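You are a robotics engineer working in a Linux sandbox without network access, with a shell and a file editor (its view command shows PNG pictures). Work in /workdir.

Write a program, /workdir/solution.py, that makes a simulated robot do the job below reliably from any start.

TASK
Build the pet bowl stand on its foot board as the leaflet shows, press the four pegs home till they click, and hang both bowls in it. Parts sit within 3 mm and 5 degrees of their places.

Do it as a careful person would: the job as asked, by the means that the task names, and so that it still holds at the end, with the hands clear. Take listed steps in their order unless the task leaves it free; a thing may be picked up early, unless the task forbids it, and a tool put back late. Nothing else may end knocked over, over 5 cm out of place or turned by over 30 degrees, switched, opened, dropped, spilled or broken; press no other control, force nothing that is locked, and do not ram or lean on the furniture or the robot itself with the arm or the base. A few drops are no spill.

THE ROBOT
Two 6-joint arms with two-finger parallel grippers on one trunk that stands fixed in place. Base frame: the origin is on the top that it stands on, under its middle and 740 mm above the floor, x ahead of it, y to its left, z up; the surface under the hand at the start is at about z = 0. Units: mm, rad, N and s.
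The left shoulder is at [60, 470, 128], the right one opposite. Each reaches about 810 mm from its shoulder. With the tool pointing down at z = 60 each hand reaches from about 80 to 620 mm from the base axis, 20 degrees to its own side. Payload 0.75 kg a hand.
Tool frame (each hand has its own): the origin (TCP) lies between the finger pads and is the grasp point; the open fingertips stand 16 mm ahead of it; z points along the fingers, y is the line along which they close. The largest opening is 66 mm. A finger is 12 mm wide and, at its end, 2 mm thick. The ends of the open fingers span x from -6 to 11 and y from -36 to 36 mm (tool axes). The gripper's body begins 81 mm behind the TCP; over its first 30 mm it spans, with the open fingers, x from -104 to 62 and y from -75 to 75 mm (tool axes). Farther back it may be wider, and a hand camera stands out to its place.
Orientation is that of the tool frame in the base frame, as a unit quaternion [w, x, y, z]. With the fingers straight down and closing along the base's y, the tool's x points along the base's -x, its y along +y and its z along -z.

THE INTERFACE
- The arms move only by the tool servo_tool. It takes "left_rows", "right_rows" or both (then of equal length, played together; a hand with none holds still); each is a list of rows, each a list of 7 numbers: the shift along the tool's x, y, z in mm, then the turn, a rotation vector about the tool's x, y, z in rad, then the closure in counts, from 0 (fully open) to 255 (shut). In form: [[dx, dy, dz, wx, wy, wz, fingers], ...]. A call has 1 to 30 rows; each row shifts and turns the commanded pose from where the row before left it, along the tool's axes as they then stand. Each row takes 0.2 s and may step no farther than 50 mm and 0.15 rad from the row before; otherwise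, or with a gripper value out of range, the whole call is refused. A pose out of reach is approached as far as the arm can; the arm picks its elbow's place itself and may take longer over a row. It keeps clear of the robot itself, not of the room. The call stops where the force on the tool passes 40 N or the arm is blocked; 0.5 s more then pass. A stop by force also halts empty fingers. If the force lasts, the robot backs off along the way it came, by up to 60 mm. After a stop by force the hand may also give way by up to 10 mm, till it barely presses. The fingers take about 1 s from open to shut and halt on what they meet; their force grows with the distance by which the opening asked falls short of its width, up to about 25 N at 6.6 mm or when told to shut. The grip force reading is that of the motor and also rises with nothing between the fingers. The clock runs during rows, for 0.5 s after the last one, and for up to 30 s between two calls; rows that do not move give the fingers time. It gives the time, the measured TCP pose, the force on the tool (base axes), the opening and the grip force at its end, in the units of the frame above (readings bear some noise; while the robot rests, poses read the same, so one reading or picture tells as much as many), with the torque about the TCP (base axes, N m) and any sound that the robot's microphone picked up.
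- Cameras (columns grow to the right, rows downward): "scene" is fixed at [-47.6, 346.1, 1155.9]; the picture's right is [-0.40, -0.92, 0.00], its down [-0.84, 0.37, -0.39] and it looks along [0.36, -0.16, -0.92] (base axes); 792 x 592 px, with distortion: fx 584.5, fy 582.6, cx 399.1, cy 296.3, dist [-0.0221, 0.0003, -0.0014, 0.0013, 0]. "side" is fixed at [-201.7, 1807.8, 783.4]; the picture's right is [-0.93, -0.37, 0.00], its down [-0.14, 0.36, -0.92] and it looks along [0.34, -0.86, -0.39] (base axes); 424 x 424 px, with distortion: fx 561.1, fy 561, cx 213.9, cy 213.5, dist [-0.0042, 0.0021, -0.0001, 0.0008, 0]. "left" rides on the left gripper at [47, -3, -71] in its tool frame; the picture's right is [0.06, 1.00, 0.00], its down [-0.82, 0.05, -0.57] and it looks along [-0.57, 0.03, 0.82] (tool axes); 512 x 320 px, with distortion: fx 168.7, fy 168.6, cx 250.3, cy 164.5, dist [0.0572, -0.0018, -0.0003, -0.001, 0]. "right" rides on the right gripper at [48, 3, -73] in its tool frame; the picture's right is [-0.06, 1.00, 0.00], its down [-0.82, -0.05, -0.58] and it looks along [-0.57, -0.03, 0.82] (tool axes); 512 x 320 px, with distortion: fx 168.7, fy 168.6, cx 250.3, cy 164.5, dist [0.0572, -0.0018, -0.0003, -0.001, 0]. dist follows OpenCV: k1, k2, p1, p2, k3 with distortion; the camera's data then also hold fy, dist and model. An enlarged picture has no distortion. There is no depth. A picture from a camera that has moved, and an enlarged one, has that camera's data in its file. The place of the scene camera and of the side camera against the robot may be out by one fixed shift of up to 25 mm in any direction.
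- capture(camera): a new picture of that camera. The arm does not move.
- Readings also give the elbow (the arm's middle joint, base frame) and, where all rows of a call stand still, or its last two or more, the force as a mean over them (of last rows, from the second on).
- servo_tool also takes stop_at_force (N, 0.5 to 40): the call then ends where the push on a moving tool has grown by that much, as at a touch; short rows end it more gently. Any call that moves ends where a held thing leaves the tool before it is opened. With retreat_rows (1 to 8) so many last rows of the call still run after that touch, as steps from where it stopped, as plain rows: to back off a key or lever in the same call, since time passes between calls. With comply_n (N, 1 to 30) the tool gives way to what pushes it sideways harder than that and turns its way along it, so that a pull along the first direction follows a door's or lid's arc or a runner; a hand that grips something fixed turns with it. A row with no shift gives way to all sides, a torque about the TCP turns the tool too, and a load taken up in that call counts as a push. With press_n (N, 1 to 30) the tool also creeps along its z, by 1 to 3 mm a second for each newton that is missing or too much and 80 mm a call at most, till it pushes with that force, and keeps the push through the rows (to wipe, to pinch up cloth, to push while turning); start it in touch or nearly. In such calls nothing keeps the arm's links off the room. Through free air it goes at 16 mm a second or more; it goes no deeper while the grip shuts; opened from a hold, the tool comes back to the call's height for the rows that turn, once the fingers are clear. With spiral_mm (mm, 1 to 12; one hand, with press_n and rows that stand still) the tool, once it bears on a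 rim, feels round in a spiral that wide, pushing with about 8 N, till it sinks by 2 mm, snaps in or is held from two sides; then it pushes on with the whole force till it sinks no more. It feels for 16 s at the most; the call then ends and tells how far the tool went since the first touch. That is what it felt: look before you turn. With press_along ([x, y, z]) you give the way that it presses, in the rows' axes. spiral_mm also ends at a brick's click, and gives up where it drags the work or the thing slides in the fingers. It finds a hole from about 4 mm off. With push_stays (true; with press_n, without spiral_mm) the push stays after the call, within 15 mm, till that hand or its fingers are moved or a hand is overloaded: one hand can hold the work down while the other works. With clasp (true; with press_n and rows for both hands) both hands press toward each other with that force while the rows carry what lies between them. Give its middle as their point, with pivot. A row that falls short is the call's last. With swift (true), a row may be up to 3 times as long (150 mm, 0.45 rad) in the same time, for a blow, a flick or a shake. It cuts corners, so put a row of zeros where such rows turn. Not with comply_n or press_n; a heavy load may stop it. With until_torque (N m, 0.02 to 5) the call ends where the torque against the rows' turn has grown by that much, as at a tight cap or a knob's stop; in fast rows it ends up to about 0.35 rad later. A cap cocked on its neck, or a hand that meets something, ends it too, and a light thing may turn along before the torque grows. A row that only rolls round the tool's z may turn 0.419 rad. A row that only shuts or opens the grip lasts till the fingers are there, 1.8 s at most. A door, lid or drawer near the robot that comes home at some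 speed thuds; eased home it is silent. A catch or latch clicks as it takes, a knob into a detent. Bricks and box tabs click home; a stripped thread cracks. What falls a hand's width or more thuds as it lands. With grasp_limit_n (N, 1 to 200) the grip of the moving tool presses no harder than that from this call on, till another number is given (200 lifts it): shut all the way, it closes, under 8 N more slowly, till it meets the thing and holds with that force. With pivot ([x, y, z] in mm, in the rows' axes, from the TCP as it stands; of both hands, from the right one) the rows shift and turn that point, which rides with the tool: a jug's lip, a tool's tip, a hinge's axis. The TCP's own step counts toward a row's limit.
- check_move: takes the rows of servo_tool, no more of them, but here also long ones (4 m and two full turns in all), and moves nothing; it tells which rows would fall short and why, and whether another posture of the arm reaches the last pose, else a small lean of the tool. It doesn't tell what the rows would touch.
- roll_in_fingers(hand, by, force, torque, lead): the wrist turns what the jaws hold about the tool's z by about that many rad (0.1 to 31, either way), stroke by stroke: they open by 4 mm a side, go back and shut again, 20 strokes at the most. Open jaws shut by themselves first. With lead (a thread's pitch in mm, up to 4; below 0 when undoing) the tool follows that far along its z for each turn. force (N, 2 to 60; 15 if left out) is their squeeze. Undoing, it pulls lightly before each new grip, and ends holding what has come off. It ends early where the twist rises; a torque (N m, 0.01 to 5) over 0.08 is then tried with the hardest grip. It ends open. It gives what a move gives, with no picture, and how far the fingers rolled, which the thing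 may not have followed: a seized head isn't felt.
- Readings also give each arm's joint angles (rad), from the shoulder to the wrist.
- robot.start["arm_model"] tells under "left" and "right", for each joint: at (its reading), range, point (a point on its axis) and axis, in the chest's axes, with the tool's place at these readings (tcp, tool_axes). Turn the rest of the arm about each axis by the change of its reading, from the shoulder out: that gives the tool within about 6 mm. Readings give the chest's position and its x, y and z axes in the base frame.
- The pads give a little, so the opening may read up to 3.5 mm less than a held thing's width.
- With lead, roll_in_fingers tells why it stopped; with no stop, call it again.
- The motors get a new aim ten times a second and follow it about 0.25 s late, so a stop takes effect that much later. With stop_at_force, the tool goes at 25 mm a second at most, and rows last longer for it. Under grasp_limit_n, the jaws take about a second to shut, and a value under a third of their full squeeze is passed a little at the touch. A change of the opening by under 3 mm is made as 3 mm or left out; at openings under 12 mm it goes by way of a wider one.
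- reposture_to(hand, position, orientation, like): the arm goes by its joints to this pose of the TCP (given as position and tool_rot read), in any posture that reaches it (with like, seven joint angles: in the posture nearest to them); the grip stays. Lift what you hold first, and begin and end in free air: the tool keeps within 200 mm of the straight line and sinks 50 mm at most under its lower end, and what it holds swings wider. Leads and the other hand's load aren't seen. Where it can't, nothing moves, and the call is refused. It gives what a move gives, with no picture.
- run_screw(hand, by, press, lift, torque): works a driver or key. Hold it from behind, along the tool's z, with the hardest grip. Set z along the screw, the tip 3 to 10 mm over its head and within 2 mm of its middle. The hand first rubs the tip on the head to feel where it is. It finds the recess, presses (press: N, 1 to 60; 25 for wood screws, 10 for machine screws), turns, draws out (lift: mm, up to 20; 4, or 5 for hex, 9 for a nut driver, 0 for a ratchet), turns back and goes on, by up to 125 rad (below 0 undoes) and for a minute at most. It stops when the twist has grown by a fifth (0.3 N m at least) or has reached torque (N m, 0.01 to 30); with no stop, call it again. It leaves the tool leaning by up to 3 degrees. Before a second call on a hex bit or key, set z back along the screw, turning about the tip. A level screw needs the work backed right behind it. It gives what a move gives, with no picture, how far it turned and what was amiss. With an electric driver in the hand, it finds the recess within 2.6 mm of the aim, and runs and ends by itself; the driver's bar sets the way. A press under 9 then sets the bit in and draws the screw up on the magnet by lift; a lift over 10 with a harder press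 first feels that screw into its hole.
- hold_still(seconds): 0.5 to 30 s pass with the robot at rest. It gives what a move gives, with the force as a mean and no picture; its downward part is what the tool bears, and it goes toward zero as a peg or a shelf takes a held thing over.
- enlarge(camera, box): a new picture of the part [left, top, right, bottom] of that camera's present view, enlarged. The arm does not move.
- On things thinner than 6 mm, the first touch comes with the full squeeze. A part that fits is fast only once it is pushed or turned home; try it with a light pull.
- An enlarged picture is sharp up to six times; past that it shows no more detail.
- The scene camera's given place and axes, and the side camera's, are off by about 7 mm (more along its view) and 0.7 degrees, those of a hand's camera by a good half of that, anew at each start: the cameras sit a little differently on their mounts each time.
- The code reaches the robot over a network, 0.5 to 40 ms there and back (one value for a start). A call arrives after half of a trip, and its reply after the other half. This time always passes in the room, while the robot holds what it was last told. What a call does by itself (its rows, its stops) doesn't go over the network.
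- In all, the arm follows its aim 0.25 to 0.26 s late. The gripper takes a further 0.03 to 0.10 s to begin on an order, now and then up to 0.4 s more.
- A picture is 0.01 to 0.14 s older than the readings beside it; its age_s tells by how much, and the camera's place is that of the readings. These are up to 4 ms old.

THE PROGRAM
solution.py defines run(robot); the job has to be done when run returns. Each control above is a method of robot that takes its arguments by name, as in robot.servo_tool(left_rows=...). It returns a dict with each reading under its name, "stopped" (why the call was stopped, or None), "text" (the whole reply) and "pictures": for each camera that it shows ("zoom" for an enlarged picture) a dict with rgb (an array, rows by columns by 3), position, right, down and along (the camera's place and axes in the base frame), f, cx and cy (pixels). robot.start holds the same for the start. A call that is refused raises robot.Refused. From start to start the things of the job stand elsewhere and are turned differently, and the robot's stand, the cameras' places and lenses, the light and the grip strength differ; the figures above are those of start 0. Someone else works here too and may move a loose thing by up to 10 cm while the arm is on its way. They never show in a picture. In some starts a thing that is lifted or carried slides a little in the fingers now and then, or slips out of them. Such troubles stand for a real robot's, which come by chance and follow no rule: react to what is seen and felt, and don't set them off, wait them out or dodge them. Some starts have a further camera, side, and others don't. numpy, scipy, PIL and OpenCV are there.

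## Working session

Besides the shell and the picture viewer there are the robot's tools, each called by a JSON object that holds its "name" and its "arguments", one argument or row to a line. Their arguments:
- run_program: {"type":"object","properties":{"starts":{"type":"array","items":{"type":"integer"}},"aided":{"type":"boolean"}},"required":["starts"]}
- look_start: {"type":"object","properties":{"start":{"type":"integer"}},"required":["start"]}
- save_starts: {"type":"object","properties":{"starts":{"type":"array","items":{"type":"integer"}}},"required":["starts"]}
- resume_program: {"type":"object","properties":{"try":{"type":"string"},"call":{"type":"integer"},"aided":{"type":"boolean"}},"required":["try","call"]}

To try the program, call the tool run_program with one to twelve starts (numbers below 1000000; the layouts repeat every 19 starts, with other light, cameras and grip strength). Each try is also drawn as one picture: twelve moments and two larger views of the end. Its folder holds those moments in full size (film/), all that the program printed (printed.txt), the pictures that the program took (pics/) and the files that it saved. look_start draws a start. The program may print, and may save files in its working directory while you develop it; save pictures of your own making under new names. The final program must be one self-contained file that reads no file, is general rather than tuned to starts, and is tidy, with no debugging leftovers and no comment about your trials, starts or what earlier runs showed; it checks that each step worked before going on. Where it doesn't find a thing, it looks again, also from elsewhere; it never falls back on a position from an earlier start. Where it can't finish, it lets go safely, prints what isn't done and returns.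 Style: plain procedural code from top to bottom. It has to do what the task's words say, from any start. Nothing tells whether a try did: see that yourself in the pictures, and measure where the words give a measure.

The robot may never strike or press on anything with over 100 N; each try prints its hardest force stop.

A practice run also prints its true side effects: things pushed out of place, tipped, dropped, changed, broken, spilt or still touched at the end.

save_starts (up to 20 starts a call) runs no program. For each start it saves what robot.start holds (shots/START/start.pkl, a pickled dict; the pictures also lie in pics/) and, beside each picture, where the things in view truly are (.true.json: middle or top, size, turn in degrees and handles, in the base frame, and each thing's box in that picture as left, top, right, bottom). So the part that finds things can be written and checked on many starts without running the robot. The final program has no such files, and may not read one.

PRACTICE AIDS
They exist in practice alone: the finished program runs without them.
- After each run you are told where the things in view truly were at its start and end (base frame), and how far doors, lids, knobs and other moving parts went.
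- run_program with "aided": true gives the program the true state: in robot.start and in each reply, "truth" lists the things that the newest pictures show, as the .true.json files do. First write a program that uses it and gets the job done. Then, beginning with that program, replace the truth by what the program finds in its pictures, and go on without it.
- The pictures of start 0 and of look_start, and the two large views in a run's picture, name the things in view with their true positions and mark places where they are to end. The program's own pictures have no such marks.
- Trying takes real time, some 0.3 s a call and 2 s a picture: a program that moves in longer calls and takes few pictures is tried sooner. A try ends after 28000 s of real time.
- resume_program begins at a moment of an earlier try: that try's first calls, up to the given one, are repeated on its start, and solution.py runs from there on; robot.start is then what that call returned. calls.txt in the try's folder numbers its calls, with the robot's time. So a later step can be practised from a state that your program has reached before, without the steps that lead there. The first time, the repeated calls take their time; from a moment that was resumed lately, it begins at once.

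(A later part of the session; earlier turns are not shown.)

```bash
cd /workdir; cat src/a_kin.py src/b_solid.py src/c_fit.py src/d_loc.py
```

```text
import functools
import itertools

import cv2
import numpy as np
from scipy.spatial.transform import Rotation

# ---------------------------------------------------------------- poses (mm, 4 x 4 matrices)

EX, EY, EZ = np.eye(3)


def unit(v):
    v = np.asarray(v, float)
    return v / np.linalg.norm(v)


def rot(v):
    return cv2.Rodrigues(np.asarray(v, float))[0]


def rotvec(R):
    return Rotation.from_matrix(R[:3, :3]).as_rotvec()


def pose(p=(0, 0, 0), R=None):
    T = np.eye(4)
    T[:3, 3] = p
    if R is not None:
        T[:3, :3] = R
    return T


def turned(axis, degrees):
    return pose(R=rot(axis * np.radians(degrees)))


def facing(p, z, y):
    """The pose at p with this z axis, and its y axis as near to y as can be."""
    z = unit(z)
    x = unit(np.cross(y, z))
    return pose(p, np.column_stack([x, np.cross(z, x), z]))


def inv(T):
    return pose(-T[:3, :3].T @ T[:3, 3], T[:3, :3].T)


def apply(T, pts):
    return np.asarray(pts, float) @ T[:3, :3].T + T[:3, 3]


def wrap(a):
    return (a + np.pi) % (2 * np.pi) - np.pi


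def twist(x):
    return pose(x[:3], rot(x[3:]))


def untwist(T):
    return np.r_[T[:3, 3], rotvec(T)]


def adjoint(T):
    """Carries a small twist from T's frame to the frame that T is given in."""
    (x, y, z), A = T[:3, 3], np.zeros((6, 6))
    A[:3, :3] = A[3:, 3:] = T[:3, :3]
    A[:3, 3:] = np.array([[0, -z, y], [z, 0, -x], [-y, x, 0]]) @ T[:3, :3]
    return A


def blend(A, B, s):
    return pose(A[:3, 3] + s * (B[:3, 3] - A[:3, 3]), A[:3, :3] @ rot(s * rotvec(inv(A) @ B)))


def gap(A, B):
    """Distance (mm) and angle (degrees) between two poses."""
    c = ((A[:3, :3] * B[:3, :3]).sum() - 1) / 2
    return np.linalg.norm(A[:3, 3] - B[:3, 3]), np.degrees(np.arccos(min(max(c, -1), 1)))


def doubt(shift, turn):
    """Covariance of a twist from its spread along (mm) and about (degrees) the three axes."""
    return np.diag(np.r_[np.ones(3) * shift, np.radians(np.ones(3) * turn)] ** 2 + 1e-12)


def spread(T, shift, turn, frame=None):
    """The same in T's frame, for a spread given in another frame (by default the base's axes at T)."""
    A = adjoint(inv(T) @ (pose(T[:3, 3]) if frame is None else frame))
    return A @ doubt(shift, turn) @ A.T


# ---------------------------------------------------------------- the arms' kinematics

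SHOULDER = {'left': np.array([60., 470, 128]), 'right': np.array([60., -470, 128])}
SIDE = {'left': -1, 'right': 1}
OTHER = {'left': 'right', 'right': 'left'}
UPPER, CRANK, FORE, HAND = 305.9, 0.1959, 300.0, 199.7
Q_MIN = np.array([-3.054, -1.815, 0.035, -3.054, -1.833, -3.054])
Q_MAX = np.array([3.054, 1.222, 3.107, 3.054, 2.199, 3.054])


def link_frames(hand, q):
    """Poses of the upper arm, the forearm, the rolled forearm at the wrist, and the tool."""
    s, R1 = SIDE[hand], rot(EZ * SIDE[hand] * q[0])
    upper = pose(SHOULDER[hand], R1 @ rot(EY * (q[1] + CRANK)))
    fore = pose(upper[:3, 3] + upper[:3, 2] * UPPER, R1 @ rot(EY * (q[1] + q[2])))
    wrist = pose(fore[:3, 3] + fore[:3, 2] * FORE, fore[:3, :3] @ rot(EZ * s * q[3]))
    R6 = wrist[:3, :3] @ rot(EY * q[4]) @ rot(EZ * s * q[5])
    return upper, fore, wrist, pose(wrist[:3, 3] + R6[:, 2] * HAND, R6)


def fk(hand, q):
    return link_frames(hand, q)[3]


def jacobian(hand, q, point=(0, 0, 0)):
    """How a point of the tool shifts and the tool turns with each joint, in the base's axes."""
    (upper, fore, wrist, tool), s = link_frames(hand, q), SIDE[hand]
    points = np.array([T[:3, 3] for T in (upper, upper, fore, wrist, wrist, wrist)])
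    axes = np.array([s * EZ, upper[:3, 1], fore[:3, 1], s * fore[:3, 2], wrist[:3, 1], s * tool[:3, 2]])
    return np.vstack([np.cross(axes, apply(tool, point) - points).T, axes.T])


def ik(hand, T, near=None):
    """Joint angles for a tool pose (elbow up), or None if it is too far."""
    s = SIDE[hand]
    w = T[:3, 3] - T[:3, 2] * HAND - SHOULDER[hand]
    r, d = np.hypot(w[0], w[1]), np.linalg.norm(w)
    if d > UPPER + FORE - 0.01 or d < 20:
        return None
    turn = np.arctan2(w[1], w[0])
    bend = np.arccos((d * d - UPPER ** 2 - FORE ** 2) / (2 * UPPER * FORE))
    lean = np.arctan2(r, w[2]) - np.arctan2(FORE * np.sin(bend), UPPER + FORE * np.cos(bend))
    M = (rot(EZ * turn) @ rot(EY * (lean + bend))).T @ T[:3, :3]
    a, b, c = np.arctan2(M[1, 2], M[0, 2]), np.arccos(min(max(M[2, 2], -1), 1)), np.arctan2(M[2, 1], -M[2, 0])
    q = np.array([s * turn, lean - CRANK, bend + CRANK, s * a, b, s * c])
    if near is not None:
        if near[4] < 0:
            q[3:] = q[3] + np.pi, -b, q[5] + np.pi
        q[[0, 3, 5]] = (near + wrap(q - near))[[0, 3, 5]]
    return q


def read_pose(reply, hand):
    w, x, y, z = reply[hand + '_tool_rot']
    return pose(reply[hand + '_position'], Rotation.from_quat([x, y, z, w]).as_matrix())


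def read_joints(reply, hand):
    """The joint angles of a reply, sharpened by the tool's pose, which is given more finely."""
    q = np.delete(np.array(reply[hand + '_joint angles'], float), 2)
    T, read = fk(hand, q), read_pose(reply, hand)
    weight = np.r_[np.full(6, 1 / 3e-4), np.full(3, 1 / 0.05), np.full(3, 1 / 6e-4)]
    miss = np.r_[np.zeros(6), read[:3, 3] - T[:3, 3], rotvec(read @ inv(T))]
    return q + np.linalg.lstsq(np.vstack([np.eye(6), jacobian(hand, q)]) * weight[:, None], miss * weight, rcond=None)[0]


# ---------------------------------------------------------------- six-sided solids, for clearance and for lines of sight

def solid(low, high, step=12.0):
    """The solid between two level rectangles (x0, x1, y0, y1, z): its planes, skin points and ball."""
    corners = np.array([[[[r[i], r[2 + j], r[4]] for r in (low, high)] for j in (0, 1)] for i in (0, 1)], float)
    centre, planes = corners.mean((0, 1, 2)), []
    for axis, end in np.ndindex(3, 2):
        face = np.take(corners, end, axis)
        n = unit(np.cross(face[1, 1] - face[0, 0], face[1, 0] - face[0, 1]))
        n *= np.sign(n @ (face[0, 0] - centre))
        planes.append(np.r_[n, -n @ face[0, 0]])
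    shares = [np.linspace(0, 1, int(np.linalg.norm(np.diff(corners, axis=k), axis=3).mean() / step) + 2) for k in range(3)]
    grid = np.stack(np.meshgrid(*shares), -1).reshape(-1, 3)
    u, v, w = (np.c_[1 - s, s] for s in grid[(grid % 1 == 0).any(1)].T)
    return dict(planes=np.array(planes), skin=np.einsum('ni,nj,nk,ijkd->nd', u, v, w, corners), centre=centre,
                radius=np.linalg.norm(corners - centre, axis=3).max())


def box(x0, x1, y0, y1, z0, z1, step=12.0):
    return solid((x0, x1, y0, y1, z0), (x0, x1, y0, y1, z1), step)


def walls_of(bodies, grow=0.0):
    """The planes, in the base frame, of a list of (solid, pose)."""
    return np.array([s['planes'] @ inv(T) for s, T in bodies]).reshape(-1, 6, 4) - [0, 0, 0, grow]


def heights(walls, pts):
    return walls[..., :3] @ np.transpose(pts) + walls[..., 3:]


def clearance(bodies, walls, enough=40.0):
    """The least distance from the bodies to the walls, or enough if it is more than that."""
    centres = [apply(T, s['centre']) for s, T in bodies]
    close = heights(walls, centres).max(1) - [s['radius'] for s, _ in bodies] < enough
    return min([enough] + [heights(walls[near], apply(T, s['skin'])).max(1).min()
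                           for (s, T), near in zip(bodies, close.T) if near.any()])


def screened(walls, pts, eye):
    """Which points the walls hide from the eye."""
    if walls is None or not len(walls) or not len(pts):
        return np.zeros(len(pts), bool)
    a, b = heights(walls, pts), heights(walls, [eye])
    t = a / np.where(np.abs(a - b) < 1e-9, 1e-9, a - b)
    enter, leave = np.where(a > 0, t, 0).max(1), np.where(b > 0, t, 1).min(1)
    return ((enter < leave) & ~((a > 0) & (b > 0)).any(1)).any(0)


FINGERS = {s: [solid((a, b, *sorted((s * c, s * d)), z0), (e, f, *sorted((s * g, s * h)), z1), step)
               for a, b, c, d, z0, e, f, g, h, z1, step in ((-10.3, 13.3, 0, 13.4, -10, -0.7, 9.4, 0, 1.5, 16.3, 4.5),
                                                            (-20, 19.5, 2, 25.5, -36, -10.3, 13.3, 0, 13.4, -10, 9),
                                                            (-26, 30.5, 4, 28, -52, -20, 19.5, 2, 25.5, -36, 12),
                                                            (-26, 30.5, 5, 28, -82, -26, 30.5, 4, 28, -52, 14))] for s in (1, -1)}
PALM = [box(-24, 24, -76, 76, -106, -81, 16), box(-106, -30, -24, 24, -140, -88, 18), box(-36, 30, -34, 34, -225, -106, 22)]
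HAND_CAMERA = box(22, 66, -13, 13, -94, -66)
UPPER_ARM, FOREARM = box(-75, 30, -42, 42, -20, 330, 45), box(-32, 32, -34, 34, -25, 290, 32)
PEDESTAL = [box(-65, 65, -65, 65, -128, 35), box(-120, 120, -120, 120, -128, -112), box(-220, -60, -70, 70, -128, -60)]
BENCH_TOP, POST = box(-900, 1500, -1500, 1500, -100, 0, 2000), box(-150, 55, -55, 55, 0, 900, 2000)


def hand_bodies(T, width):
    """The hand's solids with its tool at T: the eight of the fingers first, its camera last."""
    sides = {s: T @ pose(EY * s * width / 2) for s in FINGERS}
    return [(f, sides[s]) for s in FINGERS for f in FINGERS[s]] + [(s, T) for s in PALM + [HAND_CAMERA]]


# ---------------------------------------------------------------- shapes as edge points

def edge_points(a, b, n1, n2, r, step=2.0):
    """Rows of point, direction, the two faces' normals and the rounding, along one edge."""
    a, b = np.asarray(a, float), np.asarray(b, float)
    n = max(1, int(round((np.linalg.norm(b - a) - 2 * abs(r)) / step)))
    d = unit(b - a)
    a, b = a + d * abs(r), b - d * abs(r)
    return [np.r_[a + (b - a) * (i + 0.5) / n, d, n1, n2, r] for i in range(n)]


def ring_points(centre, radius, up, out, r=0.0, step=2.0):
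    """The same for a level circle; up and out (+1 or -1) give its two faces."""
    n = max(16, int(2 * np.pi * radius / step))
    rows = []
    for a in (np.arange(n) + 0.5) * 2 * np.pi / n:
        e = np.array([np.cos(a), np.sin(a), 0])
        rows.append(np.r_[centre + radius * e, np.cross(EZ, e), up * EZ, out * e, r])
    return rows


def block_shape(solids, cuts=(), bevel=0.3, step=2.0):
    """Edge points and filled cells of boxes (x0, x1, y0, y1, z0, z1) with boxes cut out."""
    every = np.array(list(solids) + list(cuts), float).reshape(-1, 3, 2)
    marks = [np.unique(every[:, k]) for k in range(3)]
    mid = np.stack(np.meshgrid(*[(m[1:] + m[:-1]) / 2 for m in marks], indexing='ij'), -1)
    inside = [((mid > b[:, 0]) & (mid < b[:, 1])).all(-1) for b in every]
    filled = np.any(inside[:len(solids)], 0) & ~np.any(inside[len(solids):] + [np.zeros_like(inside[0])], 0)
    padded, rows, axes = np.pad(filled, 1), [], np.eye(3)
    for k in range(3):
        i, j = (k + 1) % 3, (k + 2) % 3
        grid = padded.transpose(k, i, j)
        for u, v in np.ndindex(len(marks[i]), len(marks[j])):
            four = grid[1:-1, u:u + 2, v:v + 2].reshape(-1, 4)
            code = np.where(four.sum(1) == 1, four.argmax(1), np.where(four.sum(1) == 3, 4 + four.argmin(1), -1))
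            ends = np.r_[0, np.flatnonzero(np.diff(code)) + 1, len(code)]
            for lo, hi in zip(ends, ends[1:]):
                c = code[lo]
                if c >= 0:
                    s = 1 if c < 4 else -1
                    at = marks[i][u] * axes[i] + marks[j][v] * axes[j]
                    rows += edge_points(at + marks[k][lo] * axes[k], at + marks[k][hi] * axes[k],
                                        s * (1 - c % 4 // 2 * 2) * axes[i], s * (1 - c % 2 * 2) * axes[j],
                                        bevel if c < 4 else -1e-3, step)
    boxes = []
    for u, v in np.ndindex(filled.shape[1:]):
        ends = np.flatnonzero(np.diff(np.r_[0, filled[:, u, v], 0]))
        boxes += [[marks[0][[lo, hi]], marks[1][u:u + 2], marks[2][v:v + 2]] for lo, hi in ends.reshape(-1, 2)]
    return dict(edges=np.array(rows), boxes=np.array(boxes), holes=[], rods=[])


def hidden(shape, pts, eye, behind=False):
    """Which points (in the shape's frame) the shape hides from the eye, or lies behind."""
    ray = (eye - pts) * (-3.0 if behind else 1.0)
    ray[np.abs(ray) < 1e-9] = 1e-9
    out = np.zeros(len(pts), bool)
    if len(shape['boxes']):
        t = (shape['boxes'][None] - pts[:, None, :, None]) / ray[:, None, :, None]
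        t0, t1 = np.maximum(t.min(3).max(2), 0), np.minimum(t.max(3).min(2), 1)
        hit = t1 > t0
        for x, y, radius in shape['holes']:
            free = [np.hypot(pts[:, :1] + s * ray[:, :1] - x, pts[:, 1:2] + s * ray[:, 1:2] - y) < radius for s in (t0, t1)]
            hit &= ~(free[0] & free[1])
        out |= hit.any(1)
    for radius, z0, z1 in shape['rods']:
        t = np.sort((np.array([z0, z1]) - pts[:, 2:]) / ray[:, 2:], 1).clip(0, 1)
        near = (-(pts[:, :2] * ray[:, :2]).sum(1) / (ray[:, :2] ** 2).sum(1)).clip(t[:, 0], t[:, 1])
        out |= (t[:, 1] > t[:, 0]) & (np.linalg.norm(pts[:, :2] + near[:, None] * ray[:, :2], axis=1) < radius)
    return out


def visible_edges(shape, eye, up):
    """Point, direction, outward normal, outline flag and level (1 upper, -1 lower) of the edge points that face the eye."""
    E = shape['edges']
    P, D, N1, N2, r = E[:, :3], E[:, 3:6], E[:, 6:9], E[:, 9:12], E[:, 12:]
    centre = P - r * (N1 + N2)
    ray = eye - centre
    dist = np.linalg.norm(ray, axis=1, keepdims=True)
    ray = ray / dist
    a, b = (ray * N1).sum(1), (ray * N2).sum(1)
    rod = ~N1.any(1)
    outline = rod | ((r[:, 0] >= 0) & (np.minimum(a, b) < 0))
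    side = np.cross(D, ray)
    side /= np.linalg.norm(side, axis=1, keepdims=True) + 1e-9
    side *= np.where(rod | ((side * (N1 + N2)).sum(1) > 0), 1, -1)[:, None]
    N = np.where(outline[:, None], side, (N1 + N2) * 0.7071)
    N[rod] += ray[rod] * (r / dist)[rod]
    P = centre + r * N
    keep = (rod | np.where(r[:, 0] >= 0, np.maximum(a, b) > 0.03, np.minimum(a, b) > 0.1))
    keep &= np.abs((D * ray).sum(1)) < 0.995
    keep[keep] = ~hidden(shape, P[keep] + N[keep] * (0.25 + 0.45 * r[keep] * ~rod[keep, None]), eye)
    level = ((N1 + N2) @ up * (r[:, 0] >= 0)).round() * (np.abs(D @ up) < 0.3)
    return P[keep], D[keep], side[keep], outline[keep], level[keep]


# ---------------------------------------------------------------- pictures

def as_view(pic):
    R = np.column_stack([pic['right'], pic['down'], pic['along']])
    u, _, vt = np.linalg.svd(R)
    return dict(T=pose(pic['position'], u @ vt), f=np.array([pic['f'], pic.get('fy', pic['f'])]),
                c=np.array([pic['cx'], pic['cy']]), dist=pic.get('dist'),
                rgb=cv2.GaussianBlur(pic['rgb'].astype(np.float32), (0, 0), 0.7))


def pixels(view, pts):
    """Pixels of points given in the camera's frame."""
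    xy = pts[..., :2] / np.maximum(pts[..., 2:], 1e-3)
    if view['dist'] is not None:
        k1, k2, p1, p2 = view['dist'][:4]
        x, y = xy[..., 0].clip(-2.5, 2.5), xy[..., 1].clip(-2.5, 2.5)
        rr = x * x + y * y
        g = 1 + k1 * rr + k2 * rr * rr
        xy = np.stack([x * g + 2 * p1 * x * y + p2 * (rr + 2 * x * x), y * g + p1 * (rr + 2 * y * y) + 2 * p2 * x * y], -1)
    return xy * view['f'] + view['c']


def project(view, pts):
    return pixels(view, apply(inv(view['T']), pts))


def in_picture(view, uv, margin=2):
    h, w = view['rgb'].shape[:2]
    return (uv[..., 0] > margin) & (uv[..., 0] < w - 1 - margin) & (uv[..., 1] > margin) & (uv[..., 1] < h - 1 - margin)


def sample(img, uv):
    uv = np.asarray(uv, np.float32)
    flat = uv.reshape(len(uv), -1, 2)
    out = cv2.remap(img, flat[..., 0], flat[..., 1], cv2.INTER_LINEAR, borderMode=cv2.BORDER_REPLICATE)
    return out.reshape(uv.shape[:-1] + img.shape[2:])


def chroma(rgb):
    x = np.log(rgb + 6.0)
    return np.stack([x[..., 0] - x[..., 1], x[..., 1] - x[..., 2]], -1)


def bench_colour(view):
    """The chroma of the bare bench in a picture that shows much of it."""
    grid = np.stack(np.meshgrid(np.arange(120, 600, 10.), np.arange(-450, 650, 10.), [0.]), -1).reshape(-1, 3)
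    seen = apply(inv(view['T']), grid)
    uv = pixels(view, seen)
    rgb = sample(view['rgb'], uv[in_picture(view, uv) & (seen[:, 2] > 50)])
    c, light = chroma(rgb), rgb.mean(1)
    plain = (c[:, 0] < np.percentile(c[:, 0], 40)) & (light > 0.6 * np.median(light))
    return np.median(c[plain], 0)


def material_map(view, material):
    """How much each pixel looks like the material, 0 to 1."""
    if material not in view:
        if 'chroma' not in view:
            view['chroma'] = chroma(view['rgb']) - view['grey']
        a, b, light = view['chroma'][..., 0], view['chroma'][..., 1], view['rgb'].mean(2)
        ramp = lambda x, lo, hi: ((x - lo) / (hi - lo)).clip(0, 1)
        glare = ramp(light, 190, 240)
        if material == 'pine':
            m = ramp(0.5 * a + b + 0.09 * glare, 0.10, 0.22) * ramp(a - 0.45 * b, 0.21, 0.13)
        elif material == 'board':
            m = ramp(a - 0.3 * b + 0.05 * glare, 0.14, 0.24) * ramp(b - 0.35 * a, -0.02, 0.06)
        elif material == 'beech':
            m = ramp(a + 0.06 * glare, 0.13, 0.20) * ramp(b + 0.06 * glare, 0.12, 0.20) * ramp(a - 0.5 * b + 0.03 * glare, 0.03, 0.09)
        elif material == 'peg':
            m = ramp(a, 0.14, 0.30) * ramp(a - 1.2 * b, 0.02, 0.12) * ramp(light, 150, 120)
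        elif material == 'finger':
            ratio = np.log((view['rgb'] + 12) / (view['open'] + 12))
            m = ramp(np.abs(ratio - np.median(ratio[:len(ratio) // 3], (0, 1))).max(2), 0.05, 0.18)
        else:
            m = ramp(b + 0.3 * np.abs(a), 0.0, -0.04) * ramp(light, 60, 90)
        view[material] = m.astype(np.float32)
    return view[material]


def outline_field(view, material):
    """For each of twelve outward directions, the distance to the material's nearest such outline."""
    key = material + ' outline'
    if key not in view:
        m = cv2.GaussianBlur(material_map(view, material), (0, 0), 1.0)
        gx, gy = cv2.Sobel(m, cv2.CV_32F, 1, 0), cv2.Sobel(m, cv2.CV_32F, 0, 1)
        solid = (m > 0.5).astype(np.uint8)
        rim = (solid > cv2.erode(solid, np.ones((3, 3), np.uint8))) & (np.hypot(gx, gy) > 0.4)
        v, u = np.nonzero(rim)
        angle = np.arctan2(-gy[v, u], -gx[v, u])
        field = np.empty((12,) + m.shape, np.uint8)
        for k in range(12):
            near = np.abs(wrap(angle - k * np.pi / 6)) < 0.42
            img = np.ones(m.shape, np.uint8)
            img[v[near], u[near]] = 0
            field[k] = 2 * cv2.distanceTransform(img, cv2.DIST_L2, 3).clip(0, 127)
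        view[key] = field
    return view[key]


def edges_in_view(view, shape, T, walls=None, fine=True):
    """The edge points of a shape that a picture shows, with their pixels and outward normals there.

    For a fine fit, a lower edge is left out where the upper one, which always shows better, runs close beside it."""
    eye = view['T'][:3, 3]
    P, D, N, outline, level = visible_edges(shape, apply(inv(T), eye), T[2, :3])
    C = inv(view['T']) @ T
    seen = apply(C, P)
    uv = pixels(view, seen)
    along = pixels(view, apply(C, P + 0.1 * D)) - uv
    length = np.linalg.norm(along, axis=1) + 1e-9
    normal = along[:, ::-1] * [1, -1] / length[:, None]
    normal *= np.where(((pixels(view, apply(C, P + 0.1 * N)) - uv) * normal).sum(1) < 0, -1, 1)[:, None]
    keep = in_picture(view, uv, 3) & (seen[:, 2] > 25)
    if fine:
        lower, upper = np.flatnonzero(keep & (level < 0)), np.flatnonzero(keep & (level > 0) & ~outline)
        apart = uv[lower, None] - uv[upper]
        near = np.maximum(7, 3 * view['f'][0] / seen[lower, 2:])
        beside = (np.abs((apart * normal[lower, None]).sum(2)) < near) & (np.abs(D[lower] @ D[upper].T) > 0.9)
        beside &= np.linalg.norm(apart, axis=2) < 1.5 * near + 1.5 * np.abs(P[lower] @ T[2, :3] - (P[upper] @ T[2, :3])[:, None]).T * view['f'][0] / seen[lower, 2:]
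        keep[lower[beside.any(1)]], outline[upper[beside.any(0)]] = False, True
    keep[keep] = ~screened(walls, apply(T, P[keep] + 0.4 * N[keep]), eye)
    return P[keep], N[keep], outline[keep], uv[keep], normal[keep], length[keep] * 10, level[keep]


def outline_points(view, shape, T, walls=None):
    """Some points of a shape's outline: in its frame, their pixels, their outward directions (of twelve) and weights."""
    P, N, outline, uv, normal, *_ = edges_in_view(view, shape, T, walls, False)
    outline[outline] = ~hidden(shape, P[outline] + 1.2 * N[outline], apply(inv(T), view['T'][:3, 3]), True)
    pick = np.flatnonzero(outline)[np.linspace(0, outline.sum() - 1, min(outline.sum(), 80)).astype(int)]
    bins = np.round(np.arctan2(normal[pick, 1], normal[pick, 0]) * 6 / np.pi).astype(int) % 12
    weight = np.bincount(bins, minlength=12)[bins] ** -0.45
    return P[pick], uv[pick], bins, weight / max(weight.sum(), 1e-9)


def outline_match(view, shape, T):
    """How well a shape's outline lies on its material's, 0 to 1."""
    _, uv, bins, weight = outline_points(view, shape, T)
    u, v = (uv + 0.5).astype(int).T
    return 1 / (1 + (outline_field(view, shape['material'])[bins, v, u] / 4.0) ** 2) @ weight


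def search(view, shape, T, cov, walls=None, count=900):
    """Coarse pose: of many drawn from the prior, the one whose outline best matches the material's."""
    field, rng = outline_field(view, shape['material']), np.random.default_rng(0)
    root, C = np.linalg.cholesky(cov + 1e-12 * np.eye(6)), inv(view['T']) @ T
    mean, scatter, best = np.zeros(6), np.eye(6) * 1.3, 0.0
    for turn in range(6 if count > 400 else 4):
        P, _, bins, weight = outline_points(view, shape, T @ twist(root @ mean), walls)
        if len(P) < 8:
            break
        z = mean + rng.standard_normal((count * (2 if turn == 0 else 1), 6)) @ np.linalg.cholesky(scatter).T
        z[0] = mean
        x = z @ root.T
        moved = P @ (C[:3, :3] @ Rotation.from_rotvec(x[:, 3:]).as_matrix()).transpose(0, 2, 1)
        uv = pixels(view, moved + apply(C, x[:, :3])[:, None])
        reach = max(1.5, 0.3 * np.median(np.linalg.norm(uv - uv[0], axis=2)))
        inside = in_picture(view, uv)
        at = np.where(inside[..., None], uv + 0.5, 0).astype(int)
        score = np.where(inside, 1 / (1 + (field[bins, at[..., 1], at[..., 0]] / (2 * reach)) ** 2), 0.3) @ weight
        order = np.argsort(0.002 * (z ** 2).sum(1) - score)[:25]
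        mean, best = z[order[0]], score[order[0]]
        scatter = (z[order] - mean).T @ (z[order] - mean) / 25 + 1e-5 * np.eye(6)
    return T @ twist(root @ mean), best


def find_edges(view, material, uv, normal, outline, level, reach):
    """Offsets (px) along the normals, and weights, of the three likeliest edges at each point."""
    s = np.arange(-reach - 2.5, reach + 2.51, 0.5)
    at = uv[:, None] + s[None, :, None] * normal[:, None]
    side = normal[:, None, ::-1] * [1, -1]
    rgb = sum(sample(view['rgb'], at + k * side) for k in (-1.2, 0, 1.2)) / 3
    own = sample(material_map(view, material), at)
    g = np.linalg.norm(rgb[:, 2:] - rgb[:, :-2], axis=2) * 100 / (rgb[:, 1:-1].mean(2) + 30)
    left, mid, right = g[:, 3:-5], g[:, 4:-4], g[:, 5:-3]
    inner, outer = own[:, :-10], own[:, 10:]
    sides = np.where(outline[:, None], inner * (1 - 0.5 * outer), 0.5 * inner * outer)
    strength = mid / (mid + 10) * np.where(level[:, None] > 0, np.maximum(sides, 0.8 * np.maximum(inner, outer * ~outline[:, None])), sides)
    strength *= (mid >= left) & (mid > right) & (mid > 1.5)
    offset = s[5:-5] + 0.25 * (left - right) / np.minimum(left - 2 * mid + right, -1e-6)
    top = np.argsort(-strength, 1)[:, :3]
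    return np.take_along_axis(offset, top, 1), np.take_along_axis(strength, top, 1)


def refine(views, shape, T, prior, cov, walls=None, start=1.5):
    """Fine pose from the edges in the pictures: the pose, its covariance and the share of outline found."""
    info, post, share = np.linalg.inv(cov + 1e-12 * np.eye(6)), cov, 0.0
    for slack in (start, 0.6 * start, 0.35 * start, 0.3, 0.25):
        found = []
        for view in views:
            P, N, outline, uv, normal, scale, level = edges_in_view(view, shape, T, walls)
            if len(P):
                C = inv(view['T']) @ T
                px = view['f'][0] / apply(C, P)[:, 2]
                tol = np.maximum(slack * px, 0.4 + 0.6 * slack)
                offset, strength = find_edges(view, shape['material'], uv, normal, outline, level, int(min(2.5 * np.median(tol) + 1, 30)))
                move = [pixels(view, apply(C, P + 0.01 * e)) - uv for e in np.eye(3)]
                J = np.column_stack([(m * normal).sum(1) * 100 for m in move])
                noise = np.hypot(0.3, 0.2 * px) * np.sqrt(np.maximum(1, 3 / scale)) * np.where((level < 0) & (apply(T, P)[:, 2] < 5), 2.5, 1)
                found.append((np.c_[J, np.cross(P, J)], offset, strength, tol, noise, outline))
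        if not found:
            return T, cov, 0.0
        J, offset, strength, tol, noise, outline = map(np.concatenate, zip(*found))
        away, x, rows = untwist(inv(prior) @ T), np.zeros(6), np.arange(len(J))
        for _ in range(4):
            miss = offset - (J @ x)[:, None]
            vote = strength / (1 + (miss / tol[:, None]) ** 2) ** 2
            pick = vote.argmax(1)
            w = vote[rows, pick] / noise ** 2
            post = np.linalg.inv(J.T @ (J * w[:, None]) + info)
            x = post @ (J.T @ (w * offset[rows, pick]) - info @ away)
        T = T @ twist(x)
        good = ((np.abs(miss) < 2 * tol[:, None]) & (strength > 0.12)).any(1)
        share = good[outline].sum() / max(outline.sum(), 15)
    return T, post, share
```

```bash
cd /workdir; cat src/e_parts.py src/f_find.py src/g_belief.py
```

```text
# ---------------------------------------------------------------- the parts (origin in the middle, z up as built)

CORNERS = [(145 * i, 66 * j) for i in (-1, 1) for j in (-1, 1)]
BOWL_HOLES = [(-70, 0), (70, 0)]
HOLDER_HOLES = [(x, 0) for x in (-66, -22, 22, 66)]


def lying(axis, quarters):
    return rot(axis * quarters * np.pi / 2)


def rail_shape(length, body, height, cuts=()):
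    h = height / 2
    return block_shape([(-body / 2, body / 2, -7, 7, -h, h), (-length / 2, length / 2, -4, 4, -h, h)], cuts, 0.9)


def with_rings(shape, rings):
    return dict(shape, edges=np.vstack([shape['edges']] + rings))


def leg_shape():
    shape = block_shape([(-15, 15, -15, 15, -36.7, 53.5), (-8, 8, -8, 8, -53.5, -36.7)],
                        [(7.6, 16, -4.25, 4.25, 25.7, 54), (-4.25, 4.25, 7.6, 16, 25.7, 54)], 0.3, 1.5)
    return with_rings(shape, [ring_points(EZ * 53.5, 4.25, 1, -1)])


def top_shape():
    shape = block_shape([(-170, 170, -85, 85, -7, 7)], bevel=0.6, step=3)
    E = shape['edges']
    holes = [(x, y, 56.5) for x, y in BOWL_HOLES] + [(x, y, 4.75) for x, y in CORNERS]
    shape.update(edges=E[(np.abs(E[:, 0]) < 163) | (np.abs(E[:, 1]) < 78)], holes=holes)
    return with_rings(shape, [ring_points([x, y, 7 * up], r, up, -1, 0.2, 3) for x, y, r in holes for up in (1, -1)])


def peg_shape():
    rows = ring_points(EZ * 21, 9, 1, 1, 2.6) + ring_points(EZ * 7, 9, -1, 1, 0.4) + ring_points(EZ * -21, 4, -1, 1, 1.6)
    for radius, lo, hi in ((9, 8, 18.5), (4, -19, 6)):
        rows += [np.r_[0, 0, z, way * EZ, np.zeros(6), radius] for z in np.arange(lo, hi, 1.3) for way in (1, -1)]
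    return dict(edges=np.array(rows), boxes=[], holes=[], rods=[(8.6, 7.2, 19), (3.7, -19.5, 7.2)])


def bowl_shape():
    return dict(edges=np.array(ring_points(EZ * 20.5, 63.5, 1, 1, 0.8, 3)), boxes=[], holes=[], rods=[])


def holder_shape():
    shape = block_shape([(-85, 85, -15, 15, -10, 10)], step=3)
    return with_rings(shape, [ring_points([x, y, 10], 4.4, 1, -1) for x, y in HOLDER_HOLES])


def board_shape():
    return block_shape([(-170, 170, -85, 85, -12, 12)], [(x - 8.5, x + 8.5, y - 8.5, y + 8.5, -6, 13) for x, y in CORNERS], 0.3, 2.5)


def finger_shape(width):
    """The outline of the two fingers as their hand's camera sees it, in the tool's frame."""
    wires = [((14.2, 13.1, -9.3), (9.4, 1.3, 16.1)), ((9.4, 0, 16.1), (-0.7, 0, 16.3)), ((-0.7, 0, 16.3), (-22.9, 6.3, -45))]
    rows = []
    for side in (1, -1):
        for wire in np.add(wires, [0, width / 2, 0]) * [1, side, 1]:
            rows += edge_points(*wire[::side], np.zeros(3), np.zeros(3), 0.0, 1.5)[1:-1]
    return dict(edges=np.array(rows), boxes=[], holes=[], rods=[], material='finger', half=(15, 40, 20))


def rail_rests(height):
    return [pose((0, 0, height / 2)), pose((0, 0, 7), lying(EX, 1))]


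# rests: the ways it can lie on the bench; twins: turns that look alike from afar; same: turns that change nothing.
HALF_TURNS = [np.eye(3), lying(EZ, 2), lying(EX, 2), lying(EY, 2)]
SHAPES = {
    'board': dict(board_shape(), material='board', count=1, half=(170, 85, 12), rests=[pose((0, 0, 12))]),
    'top': dict(top_shape(), material='pine', count=1, half=(170, 85, 7), rests=[pose((0, 0, 7))]),
    'holder': dict(holder_shape(), material='beech', count=1, half=(85, 15, 10), rests=[pose((0, 0, 10))]),
    'leg': dict(leg_shape(), material='pine', count=4, half=(15, 15, 53.5), rests=[pose((0, 0, 15), lying(EY, 1))],
                twins=[lying(EZ, k) for k in range(4)]),
    'long rail': dict(rail_shape(272.6, 258.6, 28, [(-4.25, 4.25, 2.1, 8, -6, 15)]), material='pine', count=2,
                      half=(136.3, 7, 14), rests=rail_rests(28), twins=HALF_TURNS),
    'end rail': dict(rail_shape(114.6, 100.6, 28), material='pine', count=2, half=(57.3, 7, 14), rests=rail_rests(28)),
    'cross rail': dict(rail_shape(126.6, 116.6, 20), material='pine', count=1, half=(63.3, 7, 10), rests=rail_rests(20)),
    'peg': dict(peg_shape(), material='peg', count=4, half=(9, 9, 21), rests=[pose((0, 0, 7.6), rot(EY * np.radians(80)))]),
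    'bowl': dict(bowl_shape(), material='steel', count=2, half=(63.5, 63.5, 20.5), rests=[pose((0, 0, 20.5))]),
}


def hull_solids(kind):
    x, y, z = SHAPES[kind]['half']
    if kind == 'bowl':
        return [(solid((-47, 47, -21, 21, -z), (-61, 61, -26, 26, z)), turned(EZ, 45 * k)) for k in range(4)]
    if kind == 'peg':
        return [(box(-8.5, 8.5, -8.5, 8.5, 7, z, 6), np.eye(4)), (box(-4, 4, -4, 4, -z, 7, 6), np.eye(4))]
    if kind == 'leg':
        return [(box(-x, x, -y, y, -36.7, z), np.eye(4)), (box(-8, 8, -8, 8, -z, -36.7), np.eye(4))]
    return [(box(-x, x, -y, y, -z, z), np.eye(4))]


HULLS = {kind: hull_solids(kind) for kind in SHAPES}


# ---------------------------------------------------------------- finding the parts from above

BENCH = (30, 760, -560, 790)


def on_plane(view, uv, z):
    """Where the rays of pixels of an undistorted picture meet a level plane."""
    ray = np.c_[(np.reshape(uv, (-1, 2)) - view['c']) / view['f'], np.ones(np.size(uv) // 2)] @ view['T'][:3, :3].T
    return view['T'][:3, 3] + ray * ((z - view['T'][2, 3]) / ray[:, 2:])


def stitch(tiles):
    """One picture from enlarged ones of the same camera."""
    f = tiles[0]['f']
    corners = np.array([(np.array([[0, 0], t['rgb'].shape[1::-1]]) - t['c']) * f / t['f'] for t in tiles])
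    lo, hi = corners[:, 0].min(0), corners[:, 1].max(0)
    size = tuple(int(n) for n in hi - lo)
    rgb, weight = np.zeros(size[::-1] + (3,), np.float32), np.full(size[::-1], 1e-6, np.float32)
    for t in tiles:
        k = f / t['f']
        M = np.c_[np.diag(k), -t['c'] * k - lo]
        w = cv2.distanceTransform(np.pad(np.ones(np.subtract(t['rgb'].shape[:2], 4), np.uint8), 2), cv2.DIST_L1, 3)
        w = cv2.warpAffine(np.minimum(w, 25), M, size)
        rgb += cv2.warpAffine(t['rgb'], M, size) * w[..., None]
        weight += w
    return dict(tiles[0], c=-lo, rgb=rgb / weight[..., None])


def hull_pixels(view, shape, T, grow=0.0):
    half = np.array(shape['half']) + grow
    if shape['material'] == 'steel':
        a = np.linspace(0, 2 * np.pi, 24)
        pts = np.r_[np.c_[np.cos(a), np.sin(a), a * 0 + 1] * half, np.c_[np.cos(a), np.sin(a), a * 0 - 1.4] * half * 0.7]
    else:
        pts = (np.array(list(np.ndindex(2, 2, 2))) * 2 - 1) * half
    return cv2.convexHull(project(view, apply(T, pts)).clip(-1e4, 1e4).round().astype(np.int32))


def edge_support(view, shape, T, walls):
    """How well a picture bears out every edge of a shape, inner ones too."""
    P, N, outline, uv, normal, _, level = edges_in_view(view, shape, T, walls)
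    if not len(P):
        return 0.0
    px = view['f'][0] / apply(inv(view['T']) @ T, P)[:, 2]
    offset, strength = find_edges(view, shape['material'], uv, normal, outline, level, int(0.7 * np.median(px)) + 2)
    return ((strength * (np.abs(offset) < np.maximum(0.7 * px, 1.0)[:, None])).max(1).clip(0, 0.3) - 0.1).sum()


def guesses(view, kind, contour, level):
    """Poses of a part lying on the bench whose outline fits a blob's, with their scores."""
    shape, field = SHAPES[kind], outline_field(view, SHAPES[kind]['material'])
    rim = on_plane(view, contour, 10 + level)
    step = np.roll(rim, -7, 0) - np.roll(rim, 7, 0)
    yaws = np.radians(np.arange(180))
    votes = np.exp(-(wrap(2 * (np.arctan2(step[:, 1], step[:, 0])[:, None] - yaws)) / 0.12) ** 2).sum(0)
    peaks = (votes >= np.roll(votes, 1)) & (votes > np.roll(votes, -1)) & (votes > 0.35 * votes.max())
    yaws = yaws[peaks][np.argsort(-votes[peaks])[:3]]
    yaws = {'leg': np.r_[yaws, yaws + np.pi], 'peg': np.arange(24) * np.pi / 12, 'bowl': [0.0]}.get(kind, yaws)
    box = cv2.boundingRect(contour)
    pitch = max(2, int(np.sqrt(box[2] * box[3] / 2500)))
    spots = np.stack(np.meshgrid(np.arange(box[0], box[0] + box[2], pitch), np.arange(box[1], box[1] + box[3], pitch)), -1).reshape(-1, 2)
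    hull, middle, found = cv2.convexHull(contour), contour[:, 0].mean(0), []
    spots = spots[[cv2.pointPolygonTest(hull, (int(u), int(v)), True) > -pitch for u, v in spots]]
    for rest in shape['rests']:
        for yaw in yaws:
            T = pose(on_plane(view, middle, rest[2, 3] + level)[0], rot(EZ * yaw) @ rest[:3, :3])
            _, uv, bins, weight = outline_points(view, shape, T)
            if len(uv) < 8:
                continue
            at = (spots[:, None] + uv - middle + 0.5).astype(int).clip(0, np.array(field.shape[:0:-1]) - 1)
            score = 1 / (1 + (field[bins, at[..., 1], at[..., 0]] / (3.0 + 1.5 * pitch)) ** 2) @ weight
            T[:3, 3] = on_plane(view, spots[score.argmax()], T[2, 3])[0]
            found.append((score.max(), kind, rest, T))
    return found


def find_parts(view, kinds, area, level=0.0, loose=0.0):
    """Every part of these kinds (of one material) that a picture from above shows lying at a level, best first."""
    material, found = SHAPES[kinds[0]]['material'], []
    mm = view['T'][2, 3] / view['f'][0]
    least = (1200 if material == 'steel' else 0.8 * min(np.prod(sorted(SHAPES[k]['half'])[::2]) for k in kinds)) / mm ** 2
    mask = cv2.morphologyEx((material_map(view, material) > 0.5).astype(np.uint8) * area, cv2.MORPH_OPEN, np.ones((3, 3), np.uint8))
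    for _ in range(40):
        contour = max(cv2.findContours(mask, cv2.RETR_EXTERNAL, cv2.CHAIN_APPROX_NONE)[0], key=cv2.contourArea, default=None)
        if contour is None or cv2.contourArea(contour) < least:
            break
        extent = max(cv2.minAreaRect(contour)[1]) * mm
        tried = [g for k in kinds if 0.7 < extent / max(SHAPES[k]['half']) < 9 for g in guesses(view, k, contour, level)]
        best = None
        for _, kind, rest, T in sorted((g for g in tried if g[0] > 0.35), key=lambda g: -g[0])[:3]:
            shape = SHAPES[kind]
            cov = spread(T, (3, 3, 1), (0.3, 0.3, 6 if kind == 'peg' else 2)) + loose * spread(T, 25, 1, view['T'])
            U, _, share = refine([view], shape, search(view, shape, T, cov, count=200)[0], T, cov)
            score = outline_match(view, shape, U) + share
            if score > 1.2 and (best is None or score > best['score']):
                best = dict(kind=kind, T=U, seen=inv(view['T']) @ U, rest=pose(EZ * level) @ rest, score=score)
            if score > 1.7:
                break
        before = mask.sum()
        if best is not None:
            cv2.fillConvexPoly(mask, hull_pixels(view, SHAPES[best['kind']], best['T'], 2), 0)
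        if before - mask.sum() > 0.5 * least:
            found.append(best)
        else:
            cv2.drawContours(mask, [contour], -1, 0, -1)
    return sorted(found, key=lambda p: -p['score'])


def find_leaflet(view, area):
    """The leaflet as an obstacle: it rises from the longest straight front edge of white paper on the bench."""
    xs, ys = np.arange(380, 740, 2.0), np.arange(-450, 750, 4.0)
    uv = project(view, np.stack(np.broadcast_arrays(xs[None], ys[:, None], 0.0), -1))
    rgb, free = sample(view['rgb'], uv), (sample(area, uv) > 0) & in_picture(view, uv)
    light, tint = rgb.min(2), np.abs(chroma(rgb) - view['grey']).max(2)
    step = np.minimum(light[:, 6:-1], light[:, 7:]) / (np.maximum(light[:, :-7], light[:, 2:-5]) + 5)
    edge = (step > 1.3) & (tint[:, 6:-1] < 0.15) & free[:, 6:-1] & free[:, 2:-5] & (light[:, 6:-1] > 1.15 * np.median(light[free]))
    row, column = np.nonzero(edge & ~np.roll(edge, 1, 1))
    pts, best = np.c_[xs[column] + 11, ys[row]], None
    for slope, x in itertools.product(np.arange(-0.3, 0.3, 0.01), np.arange(380, 760, 3)):
        on = pts[np.abs(pts[:, 0] - x - slope * pts[:, 1]) < 3.5]
        if len(on) > 50:
            counts = np.searchsorted(on[:, 1], on[:, 1] + 440) - np.arange(len(on))
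            on = on[counts.argmax():][:counts.max()]
            score = min(len(on), 90) - 0.15 * on[:, 0].mean()
            if len(on) > 50 and (best is None or score > best[0]):
                best = score, on
    if best is None:
        return []
    slope, x = np.polyfit(best[1][:, 1], best[1][:, 0], 1)
    y = (best[1][0, 1] + best[1][-1, 1]) / 2
    return [(solid((-4, 180, -213, 213, 0), (135, 180, -213, 213, 262), 2000), pose((x + slope * y, y, 0), rot(-EZ * np.arctan(slope))))]


# ---------------------------------------------------------------- where everything is: one Kalman filter over a tree of frames

state = {}
things = {}
arms = {}
WOBBLE, JITTER = doubt(0.7, 0.2), doubt(0.1, 0.03)
FIT_NOISE = doubt(0.15, 0.1)


def hang(name, parent, T, cov, **more):
    """Enters a frame afresh, with its pose relative to its parent (None is the room)."""
    if name not in things:
        n = len(state['cov'])
        state['cov'] = np.pad(state['cov'], (0, 6))
        things[name] = dict(at=slice(n, n + 6), gain=np.eye(6))
    things[name].update(parent=parent, T=T, **more)
    at = things[name]['at']
    state['cov'][at], state['cov'][:, at] = 0, 0
    state['cov'][at, at] = cov


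def loosen(name, cov):
    at = things[name]['at']
    state['cov'][at, at] += cov


def locate(name):
    return np.eye(4) if name is None else locate(things[name]['parent']) @ things[name]['T']


def sensitivity(name):
    """How the filter's errors move a frame, in its own axes."""
    if name is None:
        return np.zeros((6, len(state['cov'])))
    thing = things[name]
    J = adjoint(inv(thing['T'])) @ sensitivity(thing['parent'])
    J[:, thing['at']] += thing['gain']
    return J


def relative(name, frame):
    """The pose of one frame in another, its sensitivity and its covariance."""
    T = inv(locate(frame)) @ locate(name)
    H = sensitivity(name) - adjoint(inv(T)) @ sensitivity(frame)
    return T, H, H @ state['cov'] @ H.T


def rehang(name, parent, cov):
    """Lets a frame ride with another parent from now on, keeping what is known of it."""
    T, H, _ = relative(name, parent)
    P, at = state['cov'], things[name]['at']
    P[at] = H @ P
    P[:, at] = P @ H.T
    things[name].update(parent=parent, T=T)
    loosen(name, cov)


def correct(H, info, pull):
    """The filter's update for a measurement given by its information matrix and vector."""
    P = state['cov']
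    K = P @ H.T @ np.linalg.inv(np.eye(6) + info @ H @ P @ H.T)
    P = P - K @ info @ H @ P
    state['cov'], change = (P + P.T) / 2, K @ pull
    for thing in things.values():
        thing['T'] = thing['T'] @ twist(thing['gain'] @ change[thing['at']])
    for hand, arm in arms.items():
        arm['offsets'] = arm['offsets'] + change[things[hand + ' arm']['at']]


def expect(name, frame, T, cov):
    """Tells the filter about where a frame must be in another."""
    now, H, _ = relative(name, frame)
    info = np.linalg.inv(cov)
    correct(H, info, info @ untwist(inv(now) @ T))


def note_joints(hand, q):
    """Takes in a joint reading. What the arm's model misses changes as the arm travels."""
    arm, node, tool = arms[hand], things[hand + ' arm'], things[hand]
    T = fk(hand, q + arm['offsets'])
    far, angle = gap(T, node['T'])
    keep = np.exp(-far / 400 - angle / 80)
    arm['q'], node['T'] = q, T
    node['gain'] = np.kron(np.eye(2), T[:3, :3].T) @ jacobian(hand, q + arm['offsets'])
    tool['T'] = twist(keep * untwist(tool['T']))
    state['cov'][tool['at']] *= keep
    state['cov'][:, tool['at']] *= keep
    loosen(hand, (1 - keep ** 2) * WOBBLE + min(1.0, far + 3 * angle) * JITTER)


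def parts(*kinds):
    return [name for name, thing in things.items() if 'kind' in thing and (not kinds or thing['kind'] in kinds)]


def kind_of(name):
    return things[name]['kind']


def held(hand):
    return next((name for name in parts() if things[name]['parent'] == hand), None)


def joints(hand):
    return arms[hand]['q'] + arms[hand]['offsets']


def part_bodies(name, T=None):
    T = locate(name) if T is None else T
    return [(s, T @ U) for s, U in HULLS[kind_of(name)]]


def arm_bodies(hand, q=None, width=None, load=None):
    """The solids of an arm and of its load, given as (part, pose in the tool's frame)."""
    base = things[hand + ' base']['T']
    upper, fore, _, tool = (base @ T for T in link_frames(hand, joints(hand) if q is None else q))
    tool = tool @ things[hand]['T']
    bodies = [(UPPER_ARM, upper), (FOREARM, fore)] + hand_bodies(tool, arms[hand]['width'] if width is None else width)
    return (part_bodies(load[0], tool @ load[1]) if load else []) + bodies


def room_bodies(skip=()):
    """Everything but the arms and the parts named."""
    fixed = [(s, things[hand + ' base']['T'] @ pose(SHOULDER[hand])) for hand in SIDE for s in PEDESTAL]
    loose = [body for name in parts() if name not in skip and not things[name]['lost'] for body in part_bodies(name)]
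    return [(BENCH_TOP, np.eye(4)), (POST, np.eye(4))] + fixed + state['fixtures'] + loose


# ---------------------------------------------------------------- looking

def take_picture(camera, points=None, most=6.0):
    """A picture, enlarged so far that it just shows the points."""
    robot, lens, frame = state['robot'], state['lens'][camera], camera + ' camera'
    size, zoom = np.array(lens['rgb'].shape[1::-1]), 1.0
    if points is not None:
        uv = project(dict(lens, T=locate(frame)), points).clip(0, size)
        zoom = min(most, (size / (np.ptp(uv, axis=0) + 6)).min())
    if zoom > 1.15:
        corner = ((uv.min(0) + uv.max(0) - size / zoom) / 2).clip(0, size - size / zoom)
        picture = robot.enlarge(camera=camera, box=[int(v) for v in np.r_[corner, corner + size / zoom]])['pictures']['zoom']
    else:
        picture = robot.capture(camera=camera)['pictures'][camera]
    view = as_view(picture)
    if camera in SIDE:
        q = ik(camera, view['T'] @ inv(arms[camera]['mount']), arms[camera]['q'])
        if q is not None and np.abs(q - arms[camera]['q']).max() < 0.03:
            note_joints(camera, q)
    return dict(view, T=locate(frame), frame=frame, grey=lens['grey'])


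def screens(view, name):
    """The walls that may stand between a picture's camera and a part."""
    walls = [walls_of(room_bodies([name])[1:], -0.3)]
    for hand in SIDE:
        own, bodies = view['frame'] == hand + ' camera', arm_bodies(hand)
        margin = 0.7 if own else 0.7 + 2 * np.sqrt(np.diag(relative(hand, view['frame'])[2])[:3].max())
        walls.append(walls_of(bodies[:-1] if own else bodies, min(margin, 6)))
    walls, reach = np.concatenate(walls), np.linalg.norm(SHAPES[kind_of(name)]['half']) + 25
    h = heights(walls, [view['T'][:3, 3], locate(name)[:3, 3]])
    return walls[~((h[..., 0] > 0) & (h[..., 1] > reach)).any(1) & (h[..., 0].max(1) > 0)]


def observe(view, name, shape=None, least=0.6):
    """Matches a part's edges in a picture and corrects the filter: True or False, None if it hardly shows."""
    view['T'], T = locate(view['frame']), locate(name)
    shape, walls = (shape, None) if shape else (SHAPES[kind_of(name)], screens(view, name))
    P, N, outline, _, _, scale, _ = edges_in_view(view, shape, T, walls)
    if outline.sum() < 12 or scale[outline].sum() < 25:
        return None
    _, H, cov = relative(name, view['frame'])
    prior = 2 * cov + doubt(0.4, 0.2)
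    across = np.c_[N, np.cross(P, N)]
    U, unsure = T, np.sqrt(((across @ prior) * across).sum(1).mean())
    if unsure > 1.6:
        U = search(view, shape, T, prior, walls, 900 if unsure > 6 else 300)[0]
    U, post, share = refine([view], shape, U, T, prior, walls, min(1.5, 1.2 * unsure))
    shift = untwist(inv(T) @ U)
    if share < least or shift @ np.linalg.solve(prior, shift) > 30:
        return False
    info = np.linalg.inv(post) - np.linalg.inv(prior)
    soften = np.linalg.inv(np.eye(6) + info @ FIT_NOISE)
    correct(H, soften @ info, soften @ np.linalg.solve(post, shift))
    return True


def look(camera, names, points=None, most=6.0):
    """Takes a picture and observes these parts in it, in their order."""
    view = take_picture(camera, points, most)
    return {name: observe(view, name) for name in names if not things[name]['lost']}


def nearby(camera, count=4):
    """The parts that look largest from a camera."""
    view = dict(state['lens'][camera], T=locate(camera + ' camera'))
    seen = {name: apply(inv(view['T']), locate(name)[:3, 3]) for name in parts() if not things[name]['lost']}
    size = {name: max(SHAPES[kind_of(name)]['half']) / np.linalg.norm(p) for name, p in seen.items()
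            if p[2] > 30 and in_picture(view, pixels(view, p), -40)}
    return sorted(size, key=size.get, reverse=True)[:count]


def corners_of(name, grow=0.0):
    return apply(locate(name), (np.array(list(np.ndindex(2, 2, 2))) * 2 - 1) * np.add(SHAPES[kind_of(name)]['half'], grow))
```

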